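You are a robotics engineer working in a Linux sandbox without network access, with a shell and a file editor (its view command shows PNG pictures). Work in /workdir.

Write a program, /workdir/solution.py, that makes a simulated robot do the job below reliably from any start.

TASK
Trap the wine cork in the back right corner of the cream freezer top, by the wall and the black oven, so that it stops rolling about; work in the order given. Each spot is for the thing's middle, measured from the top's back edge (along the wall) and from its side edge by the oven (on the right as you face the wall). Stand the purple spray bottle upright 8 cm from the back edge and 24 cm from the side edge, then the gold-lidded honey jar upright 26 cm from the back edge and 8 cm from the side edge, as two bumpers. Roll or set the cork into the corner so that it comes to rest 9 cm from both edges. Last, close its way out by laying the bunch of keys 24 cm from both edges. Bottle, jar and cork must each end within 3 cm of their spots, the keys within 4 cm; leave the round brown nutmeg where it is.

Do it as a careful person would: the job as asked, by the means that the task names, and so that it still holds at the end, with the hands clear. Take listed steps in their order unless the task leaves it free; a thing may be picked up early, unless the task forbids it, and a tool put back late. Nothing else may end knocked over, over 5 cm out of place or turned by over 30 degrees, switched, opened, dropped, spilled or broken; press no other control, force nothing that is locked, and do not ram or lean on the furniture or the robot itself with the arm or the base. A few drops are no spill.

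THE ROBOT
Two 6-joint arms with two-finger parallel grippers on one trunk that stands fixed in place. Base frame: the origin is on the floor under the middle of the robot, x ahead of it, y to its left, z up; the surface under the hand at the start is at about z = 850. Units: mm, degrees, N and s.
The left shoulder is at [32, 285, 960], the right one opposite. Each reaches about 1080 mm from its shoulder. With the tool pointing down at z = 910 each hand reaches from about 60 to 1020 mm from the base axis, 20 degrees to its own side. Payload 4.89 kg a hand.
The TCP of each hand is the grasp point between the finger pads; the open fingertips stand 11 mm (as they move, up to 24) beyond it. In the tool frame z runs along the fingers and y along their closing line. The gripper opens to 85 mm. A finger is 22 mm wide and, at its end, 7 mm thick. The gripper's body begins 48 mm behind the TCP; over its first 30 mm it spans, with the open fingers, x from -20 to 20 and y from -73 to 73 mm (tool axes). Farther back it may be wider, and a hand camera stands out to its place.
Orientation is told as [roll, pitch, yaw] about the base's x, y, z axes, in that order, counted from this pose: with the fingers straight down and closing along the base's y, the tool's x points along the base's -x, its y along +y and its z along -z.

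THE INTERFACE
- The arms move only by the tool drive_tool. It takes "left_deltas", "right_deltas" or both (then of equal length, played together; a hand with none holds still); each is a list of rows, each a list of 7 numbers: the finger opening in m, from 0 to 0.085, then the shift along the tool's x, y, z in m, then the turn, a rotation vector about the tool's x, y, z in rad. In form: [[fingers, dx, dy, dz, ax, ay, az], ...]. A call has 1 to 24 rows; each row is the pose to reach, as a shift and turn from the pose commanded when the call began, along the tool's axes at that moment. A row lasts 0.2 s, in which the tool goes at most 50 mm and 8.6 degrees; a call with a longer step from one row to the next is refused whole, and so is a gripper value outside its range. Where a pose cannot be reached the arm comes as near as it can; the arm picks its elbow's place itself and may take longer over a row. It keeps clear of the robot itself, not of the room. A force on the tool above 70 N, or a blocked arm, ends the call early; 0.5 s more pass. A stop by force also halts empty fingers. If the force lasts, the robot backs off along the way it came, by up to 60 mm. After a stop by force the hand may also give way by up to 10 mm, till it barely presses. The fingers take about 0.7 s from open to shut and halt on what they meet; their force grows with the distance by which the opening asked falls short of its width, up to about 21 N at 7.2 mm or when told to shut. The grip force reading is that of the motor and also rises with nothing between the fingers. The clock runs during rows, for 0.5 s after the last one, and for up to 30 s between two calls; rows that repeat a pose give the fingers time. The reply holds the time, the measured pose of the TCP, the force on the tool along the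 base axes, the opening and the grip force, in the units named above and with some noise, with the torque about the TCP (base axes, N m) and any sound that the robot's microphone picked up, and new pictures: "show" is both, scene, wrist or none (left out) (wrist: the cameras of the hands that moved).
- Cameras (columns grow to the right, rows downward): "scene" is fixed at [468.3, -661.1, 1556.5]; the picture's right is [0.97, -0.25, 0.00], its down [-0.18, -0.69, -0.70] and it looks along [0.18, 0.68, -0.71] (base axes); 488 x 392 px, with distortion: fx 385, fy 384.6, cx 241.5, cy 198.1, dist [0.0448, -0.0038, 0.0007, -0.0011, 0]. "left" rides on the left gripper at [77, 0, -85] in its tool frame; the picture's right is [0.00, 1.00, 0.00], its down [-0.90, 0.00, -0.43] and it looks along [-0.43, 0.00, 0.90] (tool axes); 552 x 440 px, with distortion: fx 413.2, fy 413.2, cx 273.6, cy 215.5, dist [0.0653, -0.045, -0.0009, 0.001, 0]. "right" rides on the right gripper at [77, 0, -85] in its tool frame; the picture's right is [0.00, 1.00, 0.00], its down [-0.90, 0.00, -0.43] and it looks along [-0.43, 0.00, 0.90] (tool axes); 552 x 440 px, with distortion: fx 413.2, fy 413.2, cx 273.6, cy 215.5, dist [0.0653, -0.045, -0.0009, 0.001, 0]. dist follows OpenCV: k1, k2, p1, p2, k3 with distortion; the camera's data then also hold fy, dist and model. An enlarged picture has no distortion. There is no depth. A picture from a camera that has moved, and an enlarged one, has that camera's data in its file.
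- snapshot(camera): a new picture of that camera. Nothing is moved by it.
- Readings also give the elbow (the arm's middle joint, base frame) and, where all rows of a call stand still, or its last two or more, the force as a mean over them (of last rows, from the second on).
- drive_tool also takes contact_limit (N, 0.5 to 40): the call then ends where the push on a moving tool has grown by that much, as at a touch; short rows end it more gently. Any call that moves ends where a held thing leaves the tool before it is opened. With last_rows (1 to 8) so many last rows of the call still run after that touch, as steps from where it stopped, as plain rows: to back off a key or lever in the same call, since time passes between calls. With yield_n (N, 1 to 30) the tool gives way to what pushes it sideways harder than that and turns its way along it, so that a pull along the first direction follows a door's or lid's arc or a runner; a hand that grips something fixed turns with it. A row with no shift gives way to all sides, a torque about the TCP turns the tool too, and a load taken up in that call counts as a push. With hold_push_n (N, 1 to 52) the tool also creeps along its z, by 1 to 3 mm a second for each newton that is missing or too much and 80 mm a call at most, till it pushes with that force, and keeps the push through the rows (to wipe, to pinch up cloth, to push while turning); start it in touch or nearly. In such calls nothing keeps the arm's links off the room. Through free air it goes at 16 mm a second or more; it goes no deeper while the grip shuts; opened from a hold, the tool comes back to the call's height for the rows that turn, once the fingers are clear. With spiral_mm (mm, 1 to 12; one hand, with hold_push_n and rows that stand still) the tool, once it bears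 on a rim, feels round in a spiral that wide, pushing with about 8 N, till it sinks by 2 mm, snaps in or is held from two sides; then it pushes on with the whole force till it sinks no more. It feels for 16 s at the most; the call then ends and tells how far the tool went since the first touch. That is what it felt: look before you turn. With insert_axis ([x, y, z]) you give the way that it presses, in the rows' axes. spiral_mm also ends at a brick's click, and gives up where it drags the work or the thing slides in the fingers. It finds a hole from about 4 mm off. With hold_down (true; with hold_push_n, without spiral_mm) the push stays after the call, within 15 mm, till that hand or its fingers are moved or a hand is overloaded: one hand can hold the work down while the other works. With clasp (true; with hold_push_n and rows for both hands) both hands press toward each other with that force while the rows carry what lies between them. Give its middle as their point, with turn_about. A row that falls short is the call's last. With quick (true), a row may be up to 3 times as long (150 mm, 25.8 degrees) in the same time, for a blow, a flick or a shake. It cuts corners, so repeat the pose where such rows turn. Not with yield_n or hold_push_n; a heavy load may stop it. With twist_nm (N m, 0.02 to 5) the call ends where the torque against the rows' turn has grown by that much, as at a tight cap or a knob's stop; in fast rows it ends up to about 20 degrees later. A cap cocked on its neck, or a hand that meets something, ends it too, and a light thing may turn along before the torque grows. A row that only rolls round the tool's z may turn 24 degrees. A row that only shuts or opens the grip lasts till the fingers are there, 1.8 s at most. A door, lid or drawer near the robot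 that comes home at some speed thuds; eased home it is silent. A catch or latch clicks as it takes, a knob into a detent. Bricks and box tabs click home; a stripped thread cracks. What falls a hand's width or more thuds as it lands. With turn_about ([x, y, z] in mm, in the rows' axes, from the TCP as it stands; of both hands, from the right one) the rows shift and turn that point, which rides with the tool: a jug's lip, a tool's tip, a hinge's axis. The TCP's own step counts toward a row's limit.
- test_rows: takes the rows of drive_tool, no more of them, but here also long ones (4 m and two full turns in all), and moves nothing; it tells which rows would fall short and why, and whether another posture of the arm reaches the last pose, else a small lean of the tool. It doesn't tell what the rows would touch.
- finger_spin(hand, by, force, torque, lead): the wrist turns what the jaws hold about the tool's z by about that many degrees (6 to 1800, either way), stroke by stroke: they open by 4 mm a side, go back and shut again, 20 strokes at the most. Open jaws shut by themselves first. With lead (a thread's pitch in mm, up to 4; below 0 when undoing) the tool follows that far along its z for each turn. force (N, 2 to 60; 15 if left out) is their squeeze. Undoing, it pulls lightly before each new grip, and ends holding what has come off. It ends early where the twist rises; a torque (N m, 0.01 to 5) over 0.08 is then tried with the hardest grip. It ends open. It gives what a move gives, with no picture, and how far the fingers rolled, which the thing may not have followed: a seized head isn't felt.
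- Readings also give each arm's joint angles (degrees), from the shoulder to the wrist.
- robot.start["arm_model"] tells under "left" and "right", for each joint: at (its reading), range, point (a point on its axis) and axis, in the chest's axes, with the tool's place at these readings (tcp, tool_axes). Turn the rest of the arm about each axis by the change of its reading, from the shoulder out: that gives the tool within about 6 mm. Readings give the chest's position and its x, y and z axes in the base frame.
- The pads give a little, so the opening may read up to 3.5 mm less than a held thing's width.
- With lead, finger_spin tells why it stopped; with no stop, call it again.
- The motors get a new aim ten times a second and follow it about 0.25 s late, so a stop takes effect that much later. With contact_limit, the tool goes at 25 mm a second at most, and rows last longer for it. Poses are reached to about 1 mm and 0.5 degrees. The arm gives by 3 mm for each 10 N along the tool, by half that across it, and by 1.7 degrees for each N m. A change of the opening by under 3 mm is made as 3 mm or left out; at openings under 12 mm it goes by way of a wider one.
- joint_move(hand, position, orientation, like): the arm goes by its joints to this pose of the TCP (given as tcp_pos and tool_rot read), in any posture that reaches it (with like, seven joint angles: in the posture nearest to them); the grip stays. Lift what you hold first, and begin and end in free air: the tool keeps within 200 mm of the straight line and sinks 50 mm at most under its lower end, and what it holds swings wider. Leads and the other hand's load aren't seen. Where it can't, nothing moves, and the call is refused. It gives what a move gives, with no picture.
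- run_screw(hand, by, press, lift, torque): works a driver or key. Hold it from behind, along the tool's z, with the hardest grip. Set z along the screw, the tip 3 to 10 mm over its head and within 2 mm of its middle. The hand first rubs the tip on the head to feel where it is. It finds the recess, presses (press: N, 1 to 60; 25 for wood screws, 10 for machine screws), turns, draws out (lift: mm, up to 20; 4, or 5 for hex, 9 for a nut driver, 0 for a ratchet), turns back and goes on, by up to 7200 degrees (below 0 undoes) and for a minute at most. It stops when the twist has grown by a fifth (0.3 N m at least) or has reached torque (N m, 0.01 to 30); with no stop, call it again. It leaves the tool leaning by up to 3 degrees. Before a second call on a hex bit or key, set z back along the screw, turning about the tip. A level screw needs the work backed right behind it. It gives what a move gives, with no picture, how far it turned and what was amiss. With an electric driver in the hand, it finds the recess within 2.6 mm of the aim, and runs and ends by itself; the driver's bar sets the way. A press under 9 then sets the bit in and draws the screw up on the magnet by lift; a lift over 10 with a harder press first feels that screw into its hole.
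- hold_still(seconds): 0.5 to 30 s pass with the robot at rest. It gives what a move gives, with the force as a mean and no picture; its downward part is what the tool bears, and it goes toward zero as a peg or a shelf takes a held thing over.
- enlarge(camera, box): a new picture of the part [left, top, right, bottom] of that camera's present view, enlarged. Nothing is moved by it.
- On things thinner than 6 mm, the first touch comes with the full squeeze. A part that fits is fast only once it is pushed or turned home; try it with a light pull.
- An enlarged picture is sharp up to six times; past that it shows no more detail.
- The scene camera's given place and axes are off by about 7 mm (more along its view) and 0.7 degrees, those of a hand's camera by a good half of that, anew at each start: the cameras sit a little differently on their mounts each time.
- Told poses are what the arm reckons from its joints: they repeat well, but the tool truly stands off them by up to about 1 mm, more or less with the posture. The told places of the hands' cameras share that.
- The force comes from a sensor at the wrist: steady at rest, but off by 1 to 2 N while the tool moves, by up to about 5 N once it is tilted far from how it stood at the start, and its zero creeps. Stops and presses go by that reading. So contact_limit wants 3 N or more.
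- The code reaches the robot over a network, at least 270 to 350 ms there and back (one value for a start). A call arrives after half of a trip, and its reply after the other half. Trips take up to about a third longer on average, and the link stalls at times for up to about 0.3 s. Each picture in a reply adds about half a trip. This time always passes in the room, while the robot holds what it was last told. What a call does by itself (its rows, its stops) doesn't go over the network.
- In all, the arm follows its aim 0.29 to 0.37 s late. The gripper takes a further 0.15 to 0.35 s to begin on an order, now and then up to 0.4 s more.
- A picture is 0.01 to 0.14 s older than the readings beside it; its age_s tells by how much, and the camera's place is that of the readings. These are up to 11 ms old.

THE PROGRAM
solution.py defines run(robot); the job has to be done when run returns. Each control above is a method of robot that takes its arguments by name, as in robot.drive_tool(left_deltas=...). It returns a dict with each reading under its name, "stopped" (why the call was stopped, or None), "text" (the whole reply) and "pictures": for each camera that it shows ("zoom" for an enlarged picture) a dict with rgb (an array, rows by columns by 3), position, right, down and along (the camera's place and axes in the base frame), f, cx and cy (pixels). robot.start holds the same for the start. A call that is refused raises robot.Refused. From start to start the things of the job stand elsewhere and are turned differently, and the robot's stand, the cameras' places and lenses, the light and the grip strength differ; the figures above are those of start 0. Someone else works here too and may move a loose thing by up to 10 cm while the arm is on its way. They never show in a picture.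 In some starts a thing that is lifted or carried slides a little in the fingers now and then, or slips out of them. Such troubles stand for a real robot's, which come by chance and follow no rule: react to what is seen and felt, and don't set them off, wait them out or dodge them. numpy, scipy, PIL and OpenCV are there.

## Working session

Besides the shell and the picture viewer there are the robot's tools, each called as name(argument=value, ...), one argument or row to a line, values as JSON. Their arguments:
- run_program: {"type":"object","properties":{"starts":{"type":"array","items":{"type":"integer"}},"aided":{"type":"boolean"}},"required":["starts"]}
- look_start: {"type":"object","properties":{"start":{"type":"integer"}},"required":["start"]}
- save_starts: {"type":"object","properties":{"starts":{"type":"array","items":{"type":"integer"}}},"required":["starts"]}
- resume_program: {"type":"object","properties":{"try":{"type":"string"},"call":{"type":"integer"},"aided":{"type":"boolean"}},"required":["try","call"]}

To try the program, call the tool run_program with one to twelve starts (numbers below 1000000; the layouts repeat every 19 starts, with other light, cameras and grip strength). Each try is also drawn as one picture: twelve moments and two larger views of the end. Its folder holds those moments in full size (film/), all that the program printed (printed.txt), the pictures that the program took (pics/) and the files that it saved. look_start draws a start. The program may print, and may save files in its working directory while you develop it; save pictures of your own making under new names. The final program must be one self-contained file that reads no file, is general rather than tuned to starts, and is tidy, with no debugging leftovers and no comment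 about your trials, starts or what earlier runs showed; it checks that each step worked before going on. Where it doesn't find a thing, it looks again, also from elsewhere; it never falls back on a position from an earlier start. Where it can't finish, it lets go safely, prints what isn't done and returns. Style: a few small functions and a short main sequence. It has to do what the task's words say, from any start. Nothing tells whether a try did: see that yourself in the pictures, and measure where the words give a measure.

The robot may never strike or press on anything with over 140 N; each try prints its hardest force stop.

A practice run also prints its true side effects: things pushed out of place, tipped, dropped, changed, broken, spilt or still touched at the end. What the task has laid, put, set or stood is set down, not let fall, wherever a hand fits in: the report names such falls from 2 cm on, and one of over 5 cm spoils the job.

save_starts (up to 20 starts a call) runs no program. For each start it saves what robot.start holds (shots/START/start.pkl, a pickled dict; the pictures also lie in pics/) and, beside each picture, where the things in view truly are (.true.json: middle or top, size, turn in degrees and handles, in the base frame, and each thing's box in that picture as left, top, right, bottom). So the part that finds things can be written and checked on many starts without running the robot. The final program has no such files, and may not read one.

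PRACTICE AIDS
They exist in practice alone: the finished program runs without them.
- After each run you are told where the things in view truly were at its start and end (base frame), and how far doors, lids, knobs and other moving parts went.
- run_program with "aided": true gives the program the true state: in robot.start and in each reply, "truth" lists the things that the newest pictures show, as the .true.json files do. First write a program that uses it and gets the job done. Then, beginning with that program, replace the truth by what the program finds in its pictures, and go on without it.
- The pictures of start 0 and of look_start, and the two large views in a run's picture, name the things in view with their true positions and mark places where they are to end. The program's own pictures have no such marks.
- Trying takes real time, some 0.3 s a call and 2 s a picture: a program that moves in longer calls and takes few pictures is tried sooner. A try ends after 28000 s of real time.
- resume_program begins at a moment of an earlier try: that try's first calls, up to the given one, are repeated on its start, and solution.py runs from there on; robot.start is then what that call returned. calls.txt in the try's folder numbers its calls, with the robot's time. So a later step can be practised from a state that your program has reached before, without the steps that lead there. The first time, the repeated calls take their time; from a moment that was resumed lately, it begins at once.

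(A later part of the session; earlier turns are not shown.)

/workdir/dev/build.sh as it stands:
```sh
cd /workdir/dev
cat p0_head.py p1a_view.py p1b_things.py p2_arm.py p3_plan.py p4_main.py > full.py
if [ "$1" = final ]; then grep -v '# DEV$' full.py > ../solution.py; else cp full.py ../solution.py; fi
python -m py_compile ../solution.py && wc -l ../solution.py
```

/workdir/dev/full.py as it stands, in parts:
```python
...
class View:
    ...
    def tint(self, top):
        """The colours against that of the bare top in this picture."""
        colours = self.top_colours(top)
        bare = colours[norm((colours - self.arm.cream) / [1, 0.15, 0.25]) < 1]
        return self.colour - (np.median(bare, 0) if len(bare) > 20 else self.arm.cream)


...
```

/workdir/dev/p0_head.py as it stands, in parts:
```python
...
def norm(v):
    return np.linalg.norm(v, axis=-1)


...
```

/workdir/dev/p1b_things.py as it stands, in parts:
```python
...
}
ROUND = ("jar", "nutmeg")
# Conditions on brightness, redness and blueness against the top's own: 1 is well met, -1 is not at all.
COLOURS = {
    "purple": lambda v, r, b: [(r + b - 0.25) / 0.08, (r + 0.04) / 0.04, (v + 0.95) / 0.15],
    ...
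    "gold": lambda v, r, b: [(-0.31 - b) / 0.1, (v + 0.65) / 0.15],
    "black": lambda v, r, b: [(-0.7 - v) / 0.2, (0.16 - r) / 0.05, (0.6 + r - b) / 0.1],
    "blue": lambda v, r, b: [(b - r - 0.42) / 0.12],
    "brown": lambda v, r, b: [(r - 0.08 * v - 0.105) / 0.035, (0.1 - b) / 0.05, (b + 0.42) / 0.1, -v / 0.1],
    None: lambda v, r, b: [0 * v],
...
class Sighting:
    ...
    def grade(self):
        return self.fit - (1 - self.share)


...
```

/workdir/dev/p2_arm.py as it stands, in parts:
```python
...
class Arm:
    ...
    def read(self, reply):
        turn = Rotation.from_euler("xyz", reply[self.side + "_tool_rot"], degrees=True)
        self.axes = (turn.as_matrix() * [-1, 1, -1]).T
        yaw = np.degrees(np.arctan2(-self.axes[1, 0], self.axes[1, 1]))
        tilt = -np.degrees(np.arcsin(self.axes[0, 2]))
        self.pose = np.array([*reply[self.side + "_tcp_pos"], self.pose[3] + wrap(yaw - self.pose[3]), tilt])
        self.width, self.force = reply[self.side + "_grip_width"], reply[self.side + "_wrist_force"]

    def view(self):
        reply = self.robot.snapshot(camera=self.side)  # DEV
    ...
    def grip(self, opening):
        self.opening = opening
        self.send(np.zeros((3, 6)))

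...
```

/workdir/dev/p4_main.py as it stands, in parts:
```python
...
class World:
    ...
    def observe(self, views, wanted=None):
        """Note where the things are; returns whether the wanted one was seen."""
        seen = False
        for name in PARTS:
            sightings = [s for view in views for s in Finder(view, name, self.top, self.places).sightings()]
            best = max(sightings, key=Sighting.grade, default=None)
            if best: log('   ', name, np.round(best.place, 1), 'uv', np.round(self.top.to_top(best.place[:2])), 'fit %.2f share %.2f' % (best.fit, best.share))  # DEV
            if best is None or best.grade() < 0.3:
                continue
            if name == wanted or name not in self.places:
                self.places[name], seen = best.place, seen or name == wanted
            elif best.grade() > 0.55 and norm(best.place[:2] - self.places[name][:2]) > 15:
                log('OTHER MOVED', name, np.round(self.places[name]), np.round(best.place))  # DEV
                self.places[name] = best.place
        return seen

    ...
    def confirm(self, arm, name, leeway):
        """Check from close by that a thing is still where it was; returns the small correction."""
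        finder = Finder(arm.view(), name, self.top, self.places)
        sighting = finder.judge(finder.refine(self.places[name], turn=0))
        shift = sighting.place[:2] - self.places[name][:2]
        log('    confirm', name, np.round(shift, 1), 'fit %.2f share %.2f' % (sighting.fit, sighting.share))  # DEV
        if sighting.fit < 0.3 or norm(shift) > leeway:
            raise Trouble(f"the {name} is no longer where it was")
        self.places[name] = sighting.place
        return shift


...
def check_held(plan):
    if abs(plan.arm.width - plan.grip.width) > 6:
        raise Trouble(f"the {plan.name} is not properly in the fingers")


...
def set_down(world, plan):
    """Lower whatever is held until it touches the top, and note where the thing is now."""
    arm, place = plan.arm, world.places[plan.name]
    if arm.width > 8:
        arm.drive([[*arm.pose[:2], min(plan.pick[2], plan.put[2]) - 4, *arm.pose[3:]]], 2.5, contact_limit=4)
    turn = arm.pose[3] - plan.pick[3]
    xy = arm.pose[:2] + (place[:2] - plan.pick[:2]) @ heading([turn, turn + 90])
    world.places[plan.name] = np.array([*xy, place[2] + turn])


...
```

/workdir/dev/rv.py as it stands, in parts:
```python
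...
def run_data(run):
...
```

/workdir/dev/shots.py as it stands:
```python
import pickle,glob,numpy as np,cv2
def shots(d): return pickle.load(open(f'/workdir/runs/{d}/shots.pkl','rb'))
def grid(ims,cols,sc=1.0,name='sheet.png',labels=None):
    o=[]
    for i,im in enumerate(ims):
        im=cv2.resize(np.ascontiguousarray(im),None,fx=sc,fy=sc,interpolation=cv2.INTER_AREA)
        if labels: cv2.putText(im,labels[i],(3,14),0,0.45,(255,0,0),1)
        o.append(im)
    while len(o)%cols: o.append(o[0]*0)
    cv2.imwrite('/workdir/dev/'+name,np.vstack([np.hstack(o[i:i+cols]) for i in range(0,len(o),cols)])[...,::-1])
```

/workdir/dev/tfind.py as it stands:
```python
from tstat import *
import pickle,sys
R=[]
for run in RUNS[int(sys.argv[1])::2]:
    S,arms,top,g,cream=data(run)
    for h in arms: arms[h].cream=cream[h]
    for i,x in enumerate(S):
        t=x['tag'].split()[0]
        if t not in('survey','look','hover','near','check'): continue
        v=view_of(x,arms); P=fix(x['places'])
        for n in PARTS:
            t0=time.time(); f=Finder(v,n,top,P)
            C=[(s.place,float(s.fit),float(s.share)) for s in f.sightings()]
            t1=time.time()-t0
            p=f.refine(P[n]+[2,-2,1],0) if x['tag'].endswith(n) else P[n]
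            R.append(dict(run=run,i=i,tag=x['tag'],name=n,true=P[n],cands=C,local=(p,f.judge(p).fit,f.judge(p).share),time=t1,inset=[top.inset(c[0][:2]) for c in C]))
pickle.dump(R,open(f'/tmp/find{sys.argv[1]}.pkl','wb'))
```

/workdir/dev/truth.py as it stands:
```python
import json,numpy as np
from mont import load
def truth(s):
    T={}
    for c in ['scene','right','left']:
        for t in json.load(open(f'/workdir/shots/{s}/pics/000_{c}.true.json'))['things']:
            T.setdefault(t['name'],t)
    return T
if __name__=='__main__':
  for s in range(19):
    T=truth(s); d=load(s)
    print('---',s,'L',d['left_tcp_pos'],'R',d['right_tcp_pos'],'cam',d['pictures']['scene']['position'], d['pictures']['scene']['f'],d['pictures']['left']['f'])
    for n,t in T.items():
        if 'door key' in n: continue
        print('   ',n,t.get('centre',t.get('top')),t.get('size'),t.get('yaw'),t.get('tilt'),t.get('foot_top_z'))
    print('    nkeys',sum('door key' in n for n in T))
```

View /workdir/dev/a.png

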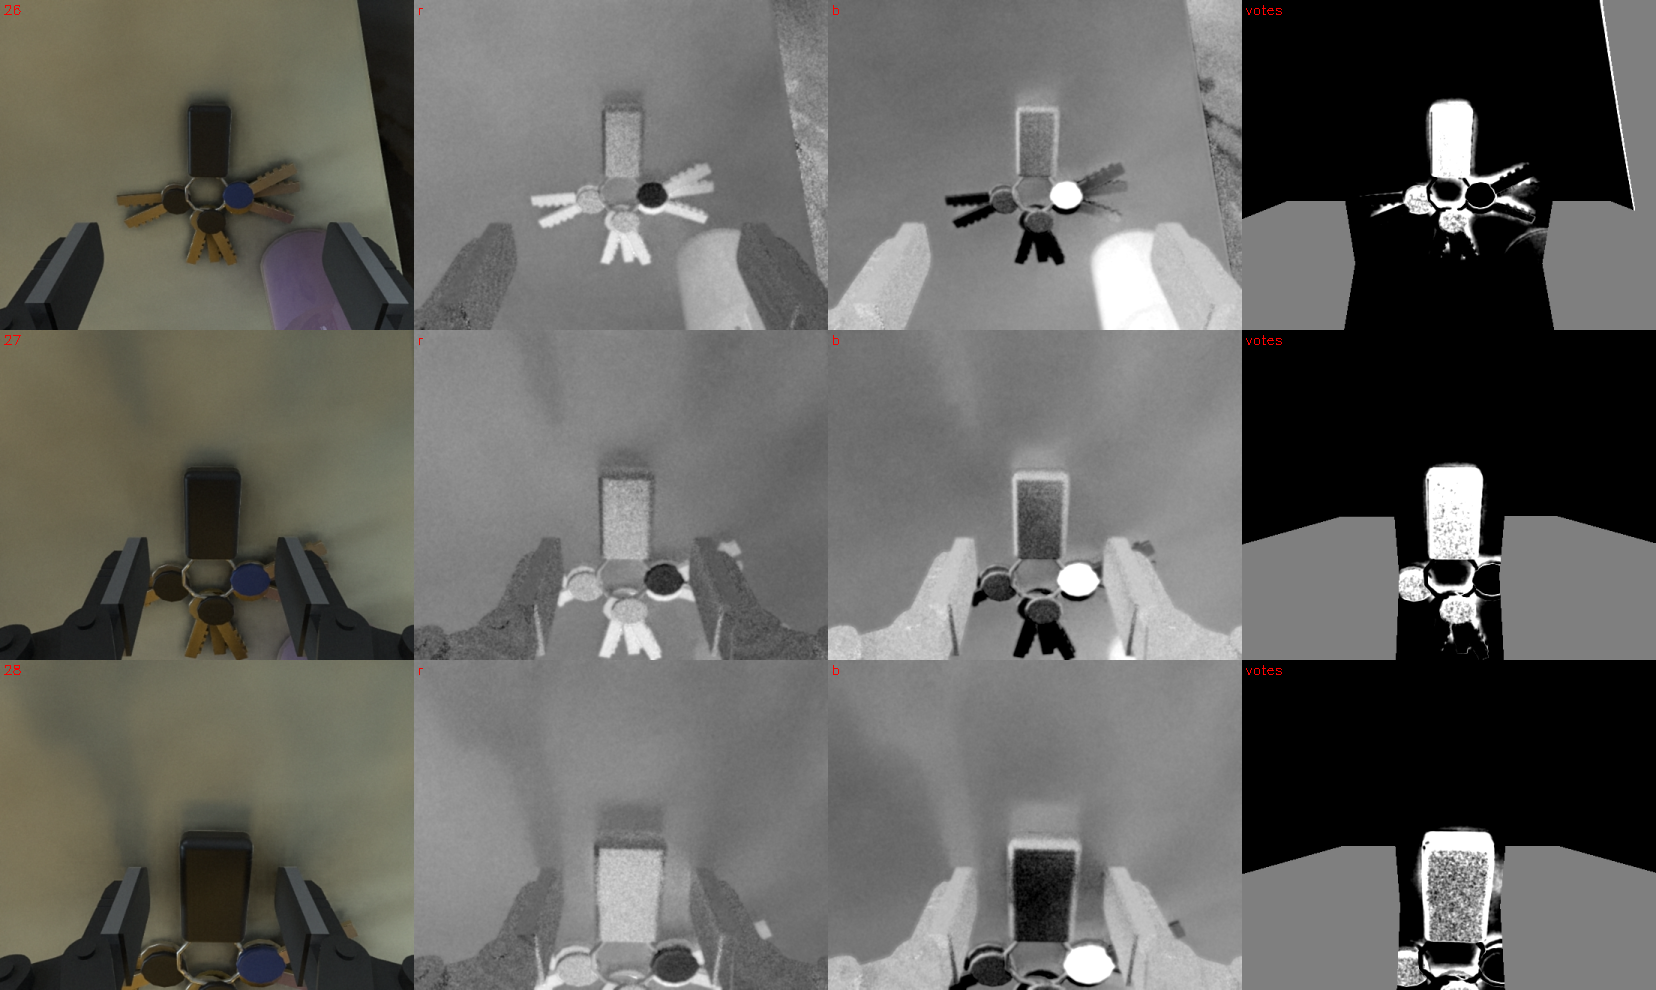

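View /workdir/dev/b.png

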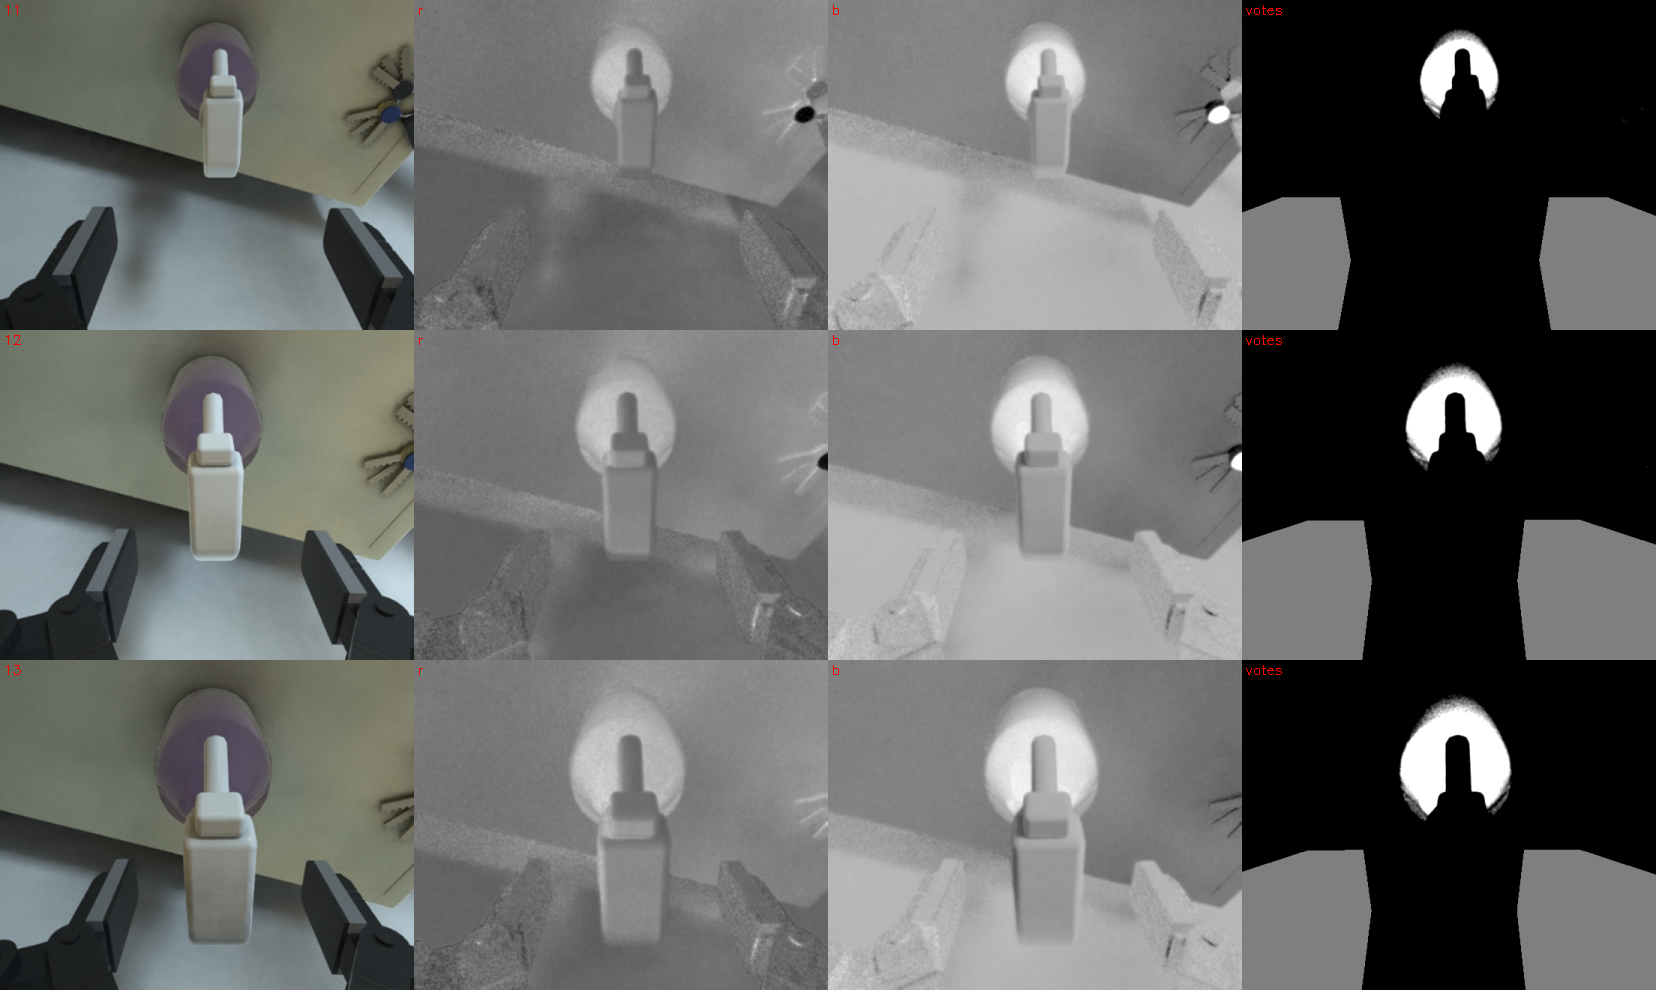

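```bash
cd /workdir/dev; cat > /tmp/c.py <<'E'
import sys; sys.path.insert(0,'/workdir/dev')
from rv import *
def stat(run,i,x0,y0,x1,y1):
    S,view,top=run_data(run); v=view(i); t=v.tint(top)[int(y0/.75):int(y1/.75),int(x0/.75):int(x1/.75)].reshape(-1,3)
    print(run,i,np.round(np.percentile(t,[10,50,90],axis=0).T,2).tolist())
stat('008_start3',28,195,200,240,270)
stat('008_start3',27,195,155,230,220)
stat('008_start18',13,195,195,245,270)
stat('008_start18',13,200,140,235,170)
stat('008_start18',11,208,105,235,170)
E
python /tmp/c.py
```

```text
008_start3 28 [[-1.32, -1.13, -1.07], [0.13, 0.15, 0.17], [-0.37, -0.32, -0.26]]
008_start3 27 [[-1.47, -1.32, -1.22], [0.06, 0.1, 0.13], [-0.2, -0.14, -0.04]]
008_start18 13 [[-0.04, 0.03, 0.13], [0.02, 0.02, 0.03], [0.07, 0.07, 0.08]]
008_start18 13 [[0.01, 0.42, 0.46], [-0.04, -0.02, 0.06], [0.02, 0.13, 0.14]]
008_start18 11 [[0.21, 0.25, 0.26], [-0.0, 0.0, 0.01], [0.08, 0.09, 0.1]]
```

```bash
cd /workdir/dev; python - <<'E'
import re
def sub(f,a,b):
    s=open(f).read(); assert s.count(a)==1,(f,a,s.count(a)); open(f,'w').write(s.replace(a,b))
sub('p1b_things.py','(0.16 - r) / 0.05, (0.6 + r - b) / 0.1]','(-0.04 - 0.25 * v - r) / 0.05, (0.6 + r - b) / 0.1]')
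sub('p1b_things.py','(0.1 - b) / 0.05, (b + 0.42) / 0.1, -v / 0.1]','(0.1 - b) / 0.05, (b + 0.75) / 0.1, -v / 0.1]')
sub('p4_main.py','if sighting.fit < 0.3 or norm(shift) > leeway:','if sighting.fit < 0.15 or norm(shift) > leeway:')
sub('p2_arm.py','''        self.width, self.force = reply[self.side + "_grip_width"], reply[self.side + "_wrist_force"]
''','''        self.width, self.force = reply[self.side + "_grip_width"], reply[self.side + "_wrist_force"]
        self.holding = reply[self.side + "_finger_force"] > 5 and self.width > 8
''')
sub('p4_main.py','    if abs(plan.arm.width - plan.grip.width) > 6:','    if not plan.arm.holding or abs(plan.arm.width - plan.grip.width) > 6:')
sub('p4_main.py','    if arm.width > 8:\n','    if arm.holding:\n')
E
sh build.sh; grep -h " ff " ../runs/008_start*/log.txt | awk '{for(i=1;i<=NF;i++) if($i=="w") w=$(i+1); else if($i=="ff") f=$(i+1); if (f>0.5) print w,f}' | sort -n | uniq | tr '\n' ';'; (python tfind.py 0 & python tfind.py 1; wait); python tfind2.py | cut -c1-330
```

```text
926 ../solution.py
0.0 30.1;0.0 34.1;5.0 2.0;22.0 37.5;22.0 37.9;22.0 38.1;22.0 38.4;22.0 43.3;22.0 43.7;22.0 44.0;22.0 44.1;22.1 28.3;22.1 28.4;22.1 28.5;22.1 28.9;22.1 34.3;22.1 34.5;22.1 34.7;22.1 34.8;22.1 35.0;28.0 37.6;28.0 37.8;28.0 38.0;28.0 38.1;28.0 43.2;28.0 43.8;28.0 44.0;28.0 44.2;28.1 34.9;28.1 35.0;28.1 35.1;28.2 28.7;28.2 28.8;28.2 28.9;28.2 29.3;41.9 28.9;41.9 29.0;41.9 29.1;41.9 34.5;41.9 34.6;41.9 34.7;41.9 34.8;41.9 34.9;42.0 37.5;42.0 37.9;42.0 38.0;42.0 38.1;42.0 38.3;42.0 43.6;42.0 43.8;42.0 44.2;60.0 36.9;60.0 37.1;60.0 37.2;60.0 37.7;60.0 38.2;60.2 28.4;60.2 28.5;60.2 28.6;60.2 29.0;60.2 29.1;60.4 34.0;60.4 34.3;60.4 34.6;60.4 34.9;60.4 35.2;60.4 37.1;60.4 37.3;60.5 43.2;60.5 43.3;60.5 43.4;60.5 43.5;60.5 43.7;== bottle time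 0.17
 false [(0.17, 0.6, 'start7', 12, 'near bottle', 31, 56), (-0.32, 0.96, 'start2', 35, 'look keys', 308, 28), (-0.39, 0.98, 'start4', 32, 'look keys', 371, 4), (-0.41, 1.0, 'start4', 0, 'survey 0', 473, 119), (-0.41, 1.0, 'start1', 0, 'survey 0', 298, 80), (-0.41, 1.0, 'start0', 0, 'survey 0', 446, 77)]
 true 46 [0.43 0.53 0.65] [(0.39, 1.0, 'start4', 10, 'look bottle'), (0.39, 1.0, 'start4', 10, 'look bottle'), (0.43, 1.0, 'start0', 10, 'look bottle'), (0.43, 1.0, 'start0', 10, 'look bottle')]
 missed []
   look 1.7/1(0.43,1.00) 3.6/1(0.52,1.00) 2.9/1(0.39,1.00) 2.8/1(0.68,1.00) 2.7/1(0.61,1.00) 3.7/0(0.57,1.00) 4.2/2(0.54,1.00)
   hover 2.0/1(0.80,0.92) 1.8/1(0.89,0.82) 0.6/1(0.67,0.74) 1.0/1(0.86,0.77) 1.4/1(0.75,1.00) 2.3/1(0.75,1.00) 0.4/1(0.77,0.75)
   near 1.8/1(0.73,0.92) 1.5/1(0.83,0.80) 0.5/1(0.65,0.71) 0.7/1(0.82,0.77) 1.6/1(0.70,1.00) 2.7/1(0.78,1.00) 2.0/1(0.74,0.75)
   check 0.6/0(0.69,1.00) 2.8/0(0.65,1.00) 4.1/0(0.53,1.00) 3.8/0(0.63,1.00) 2.7/1(0.75,1.00) 5.4/1(0.71,1.00) 3.8/0(0.50,1.00)
== jar time 0.11
 false [(0.04, 0.55, 'start4', 2, 'survey 2', 30, 57)]
 true 86 [0.89 0.93 0.94] [(0.62, 1.0, 'start1', 19, 'near jar'), (0.77, 1.0, 'start1', 18, 'hover jar'), (0.89, 0.89, 'start5', 19, 'near jar'), (0.89, 1.0, 'start15', 8, 'survey 3')]
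 missed []
   look 1.2/0(0.97,1.00) 2.3/0(0.96,1.00) 2.3/0(0.97,1.00) 3.0/0(0.93,1.00) 2.7/0(0.93,1.00) 1.3/0(1.00,1.00) 1.9/0(0.96,1.00) 3.1/0(0.96,1.00) 2.8/0(0.97,1.00)
   hover 2.7/0(0.96,1.00) 2.1/0(0.97,1.00) 1.7/0(0.97,1.00) 1.8/0(0.96,1.00) 1.6/0(0.93,1.00) 1.1/0(0.82,1.00) 0.8/0(0.96,1.00) 0.6/0(0.94,1.00) 1.4/0(0.94,1.00)
   near 3.4/0(0.94,1.00) 2.2/0(0.93,0.92) 2.1/0(0.94,1.00) 1.8/0(0.95,1.00) 1.3/0(0.91,1.00) 2.1/0(0.60,1.00) 0.5/0(0.93,1.00) 1.7/0(0.91,0.92) 1.4/0(0.92,1.00)
   check 0.8/0(0.97,1.00) 0.3/0(0.97,1.00) 2.8/0(0.93,1.00) 2.5/0(0.94,1.00) 1.5/0(1.00,1.00) 1.3/0(0.95,1.00) 2.8/0(0.97,1.00)
== keys time 0.44
 false [(0.51, 0.61, 'start15', 21, 'hover jar', 21, 59), (0.47, 0.88, 'start4', 34, 'near keys', 60, 13), (0.39, 0.65, 'start5', 7, 'survey 2', 18, 102), (0.37, 0.51, 'start2', 5, 'survey 0', 58, 7), (0.36, 1.0, 'start4', 33, 'hover keys', 60, 11), (0.33, 1.0, 'start4', 1, 'survey 1', 59, 12)]
 true 87 [0.7  0.78 0.81] [(-0.17, 1.0, 'start7', 32, 'look keys'), (-0.15, 1.0, 'start0', 34, 'look keys'), (-0.13, 1.0, 'start15', 41, 'check keys'), (0.68, 0.88, 'start15', 37, 'near keys')]
 missed []
   look 0.6/1(0.84,1.00) 3.8/1(0.83,1.00) 2.0/1(0.87,1.00) 0.9/1(0.83,1.00) 2.0/0(0.75,1.00) 3.1/2(0.83,1.00) 2.4/1(0.87,1.00)
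   hover 0.5/1(0.82,1.00) 1.2/1(0.75,1.00) 2.6/1(0.88,1.00) 2.0/1(0.83,1.00) 2.2/1(0.85,0.99) 2.1/1(0.84,1.00) 0.7/1(0.81,1.00)
   near 0.4/1(0.78,1.00) 1.3/1(0.68,0.88) 2.5/1(0.86,1.00) 1.6/1(0.79,0.98) 2.3/1(0.88,0.98) 1.6/1(0.79,0.99) 1.8/1(0.77,0.89)
   check 1.3/0(0.84,1.00) 2.5/0(0.84,1.00) 1.7/1(0.82,1.00) 1.9/0(0.81,1.00) 1.0/1(0.75,1.00) 1.6/1(0.77,1.00) 1.8/0(0.82,1.00)
== cork time 0.17
 false [(0.35, 0.61, 'start15', 21, 'hover jar', 256, 78), (0.31, 0.78, 'start2', 18, 'hover jar', 144, 135), (0.28, 1.0, 'start5', 9, 'survey 4', 329, 103), (0.28, 0.54, 'start15', 22, 'near jar', 254, 79), (0.26, 0.69, 'start2', 19, 'near jar', 143, 137), (0.23, 0.67, 'start15', 26, 'check jar', 280, 59)]
 true 93 [0.65 0.79 0.83] [(0.57, 1.0, 'start2', 17, 'look jar'), (0.59, 1.0, 'start2', 6, 'survey 1'), (0.6, 1.0, 'start4', 18, 'hover jar'), (0.61, 1.0, 'start2', 18, 'hover jar')]
 missed []
   look 1.1/1(0.88,1.00) 0.2/0(0.91,1.00) 1.7/0(0.87,1.00) 3.2/0(0.91,1.00) 1.6/1(0.90,1.00) 1.8/1(0.82,1.00) 2.7/1(0.82,1.00) 2.4/1(0.88,1.00)
   hover 1.7/1(0.90,1.00) 0.8/1(0.93,1.00) 0.4/1(0.81,1.00) 2.7/1(0.93,1.00) 1.8/1(0.90,1.00) 2.7/1(0.89,1.00) 1.4/1(0.65,1.00) 1.6/1(0.87,1.00)
   near 1.8/1(0.91,1.00) 1.2/1(0.94,1.00) 0.8/1(0.83,1.00) 2.9/1(0.93,1.00) 1.6/1(0.86,1.00) 2.6/1(0.90,1.00) 2.0/1(0.62,1.00) 1.9/1(0.89,1.00)
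   check 1.0/0(0.85,1.00) 1.4/2(0.86,1.00) 2.9/2(0.84,1.00) 2.2/1(0.87,1.00) 2.1/2(0.80,1.00) 2.3/0(0.86,1.00) 3.8/0(0.81,1.00)
== nutmeg time 0.05
 false [(0.36, 0.6, 'start2', 4, 'survey 4', 211, 221), (0.35, 0.56, 'start15', 21, 'hover jar', 403, 86), (0.27, 0.55, 'start15', 22, 'near jar', 401, 88), (0.25, 0.85, 'start15', 26, 'check jar', 23, 60), (0.22, 0.6, 'start2', 19, 'near jar', 290, 133), (0.19, 0.69, 'start2', 18, 'hover jar', 287, 131)]
 true 39 [0.3  0.66 0.73] [(0.2, 1.0, 'start5', 26, 'check jar'), (0.3, 1.0, 'start0', 10, 'look bottle'), (0.3, 1.0, 'start5', 9, 'survey 4'), (0.57, 1.0, 'start1', 8, 'survey 3')]
 missed []
```

```bash
cd /workdir/dev; python - <<'E'
def sub(f,a,b):
    s=open(f).read(); assert s.count(a)==1,(f,a,s.count(a)); open(f,'w').write(s.replace(a,b))
sub('p1b_things.py','ROUND = ("jar", "nutmeg")\n','ROUND = ("jar", "nutmeg")\nLEAST_GRADE = {"bottle": 0.15, "jar": 0.4, "keys": 0.45, "cork": 0.4, "nutmeg": 0.35}\n')
sub('p4_main.py','best.grade() < 0.3:','best.grade() < LEAST_GRADE[name]:')
sub('p4_main.py','best.grade() > 0.55 and','best.grade() > LEAST_GRADE[name] + 0.2 and')
E
sh build.sh
```

```text
927 ../solution.py
```

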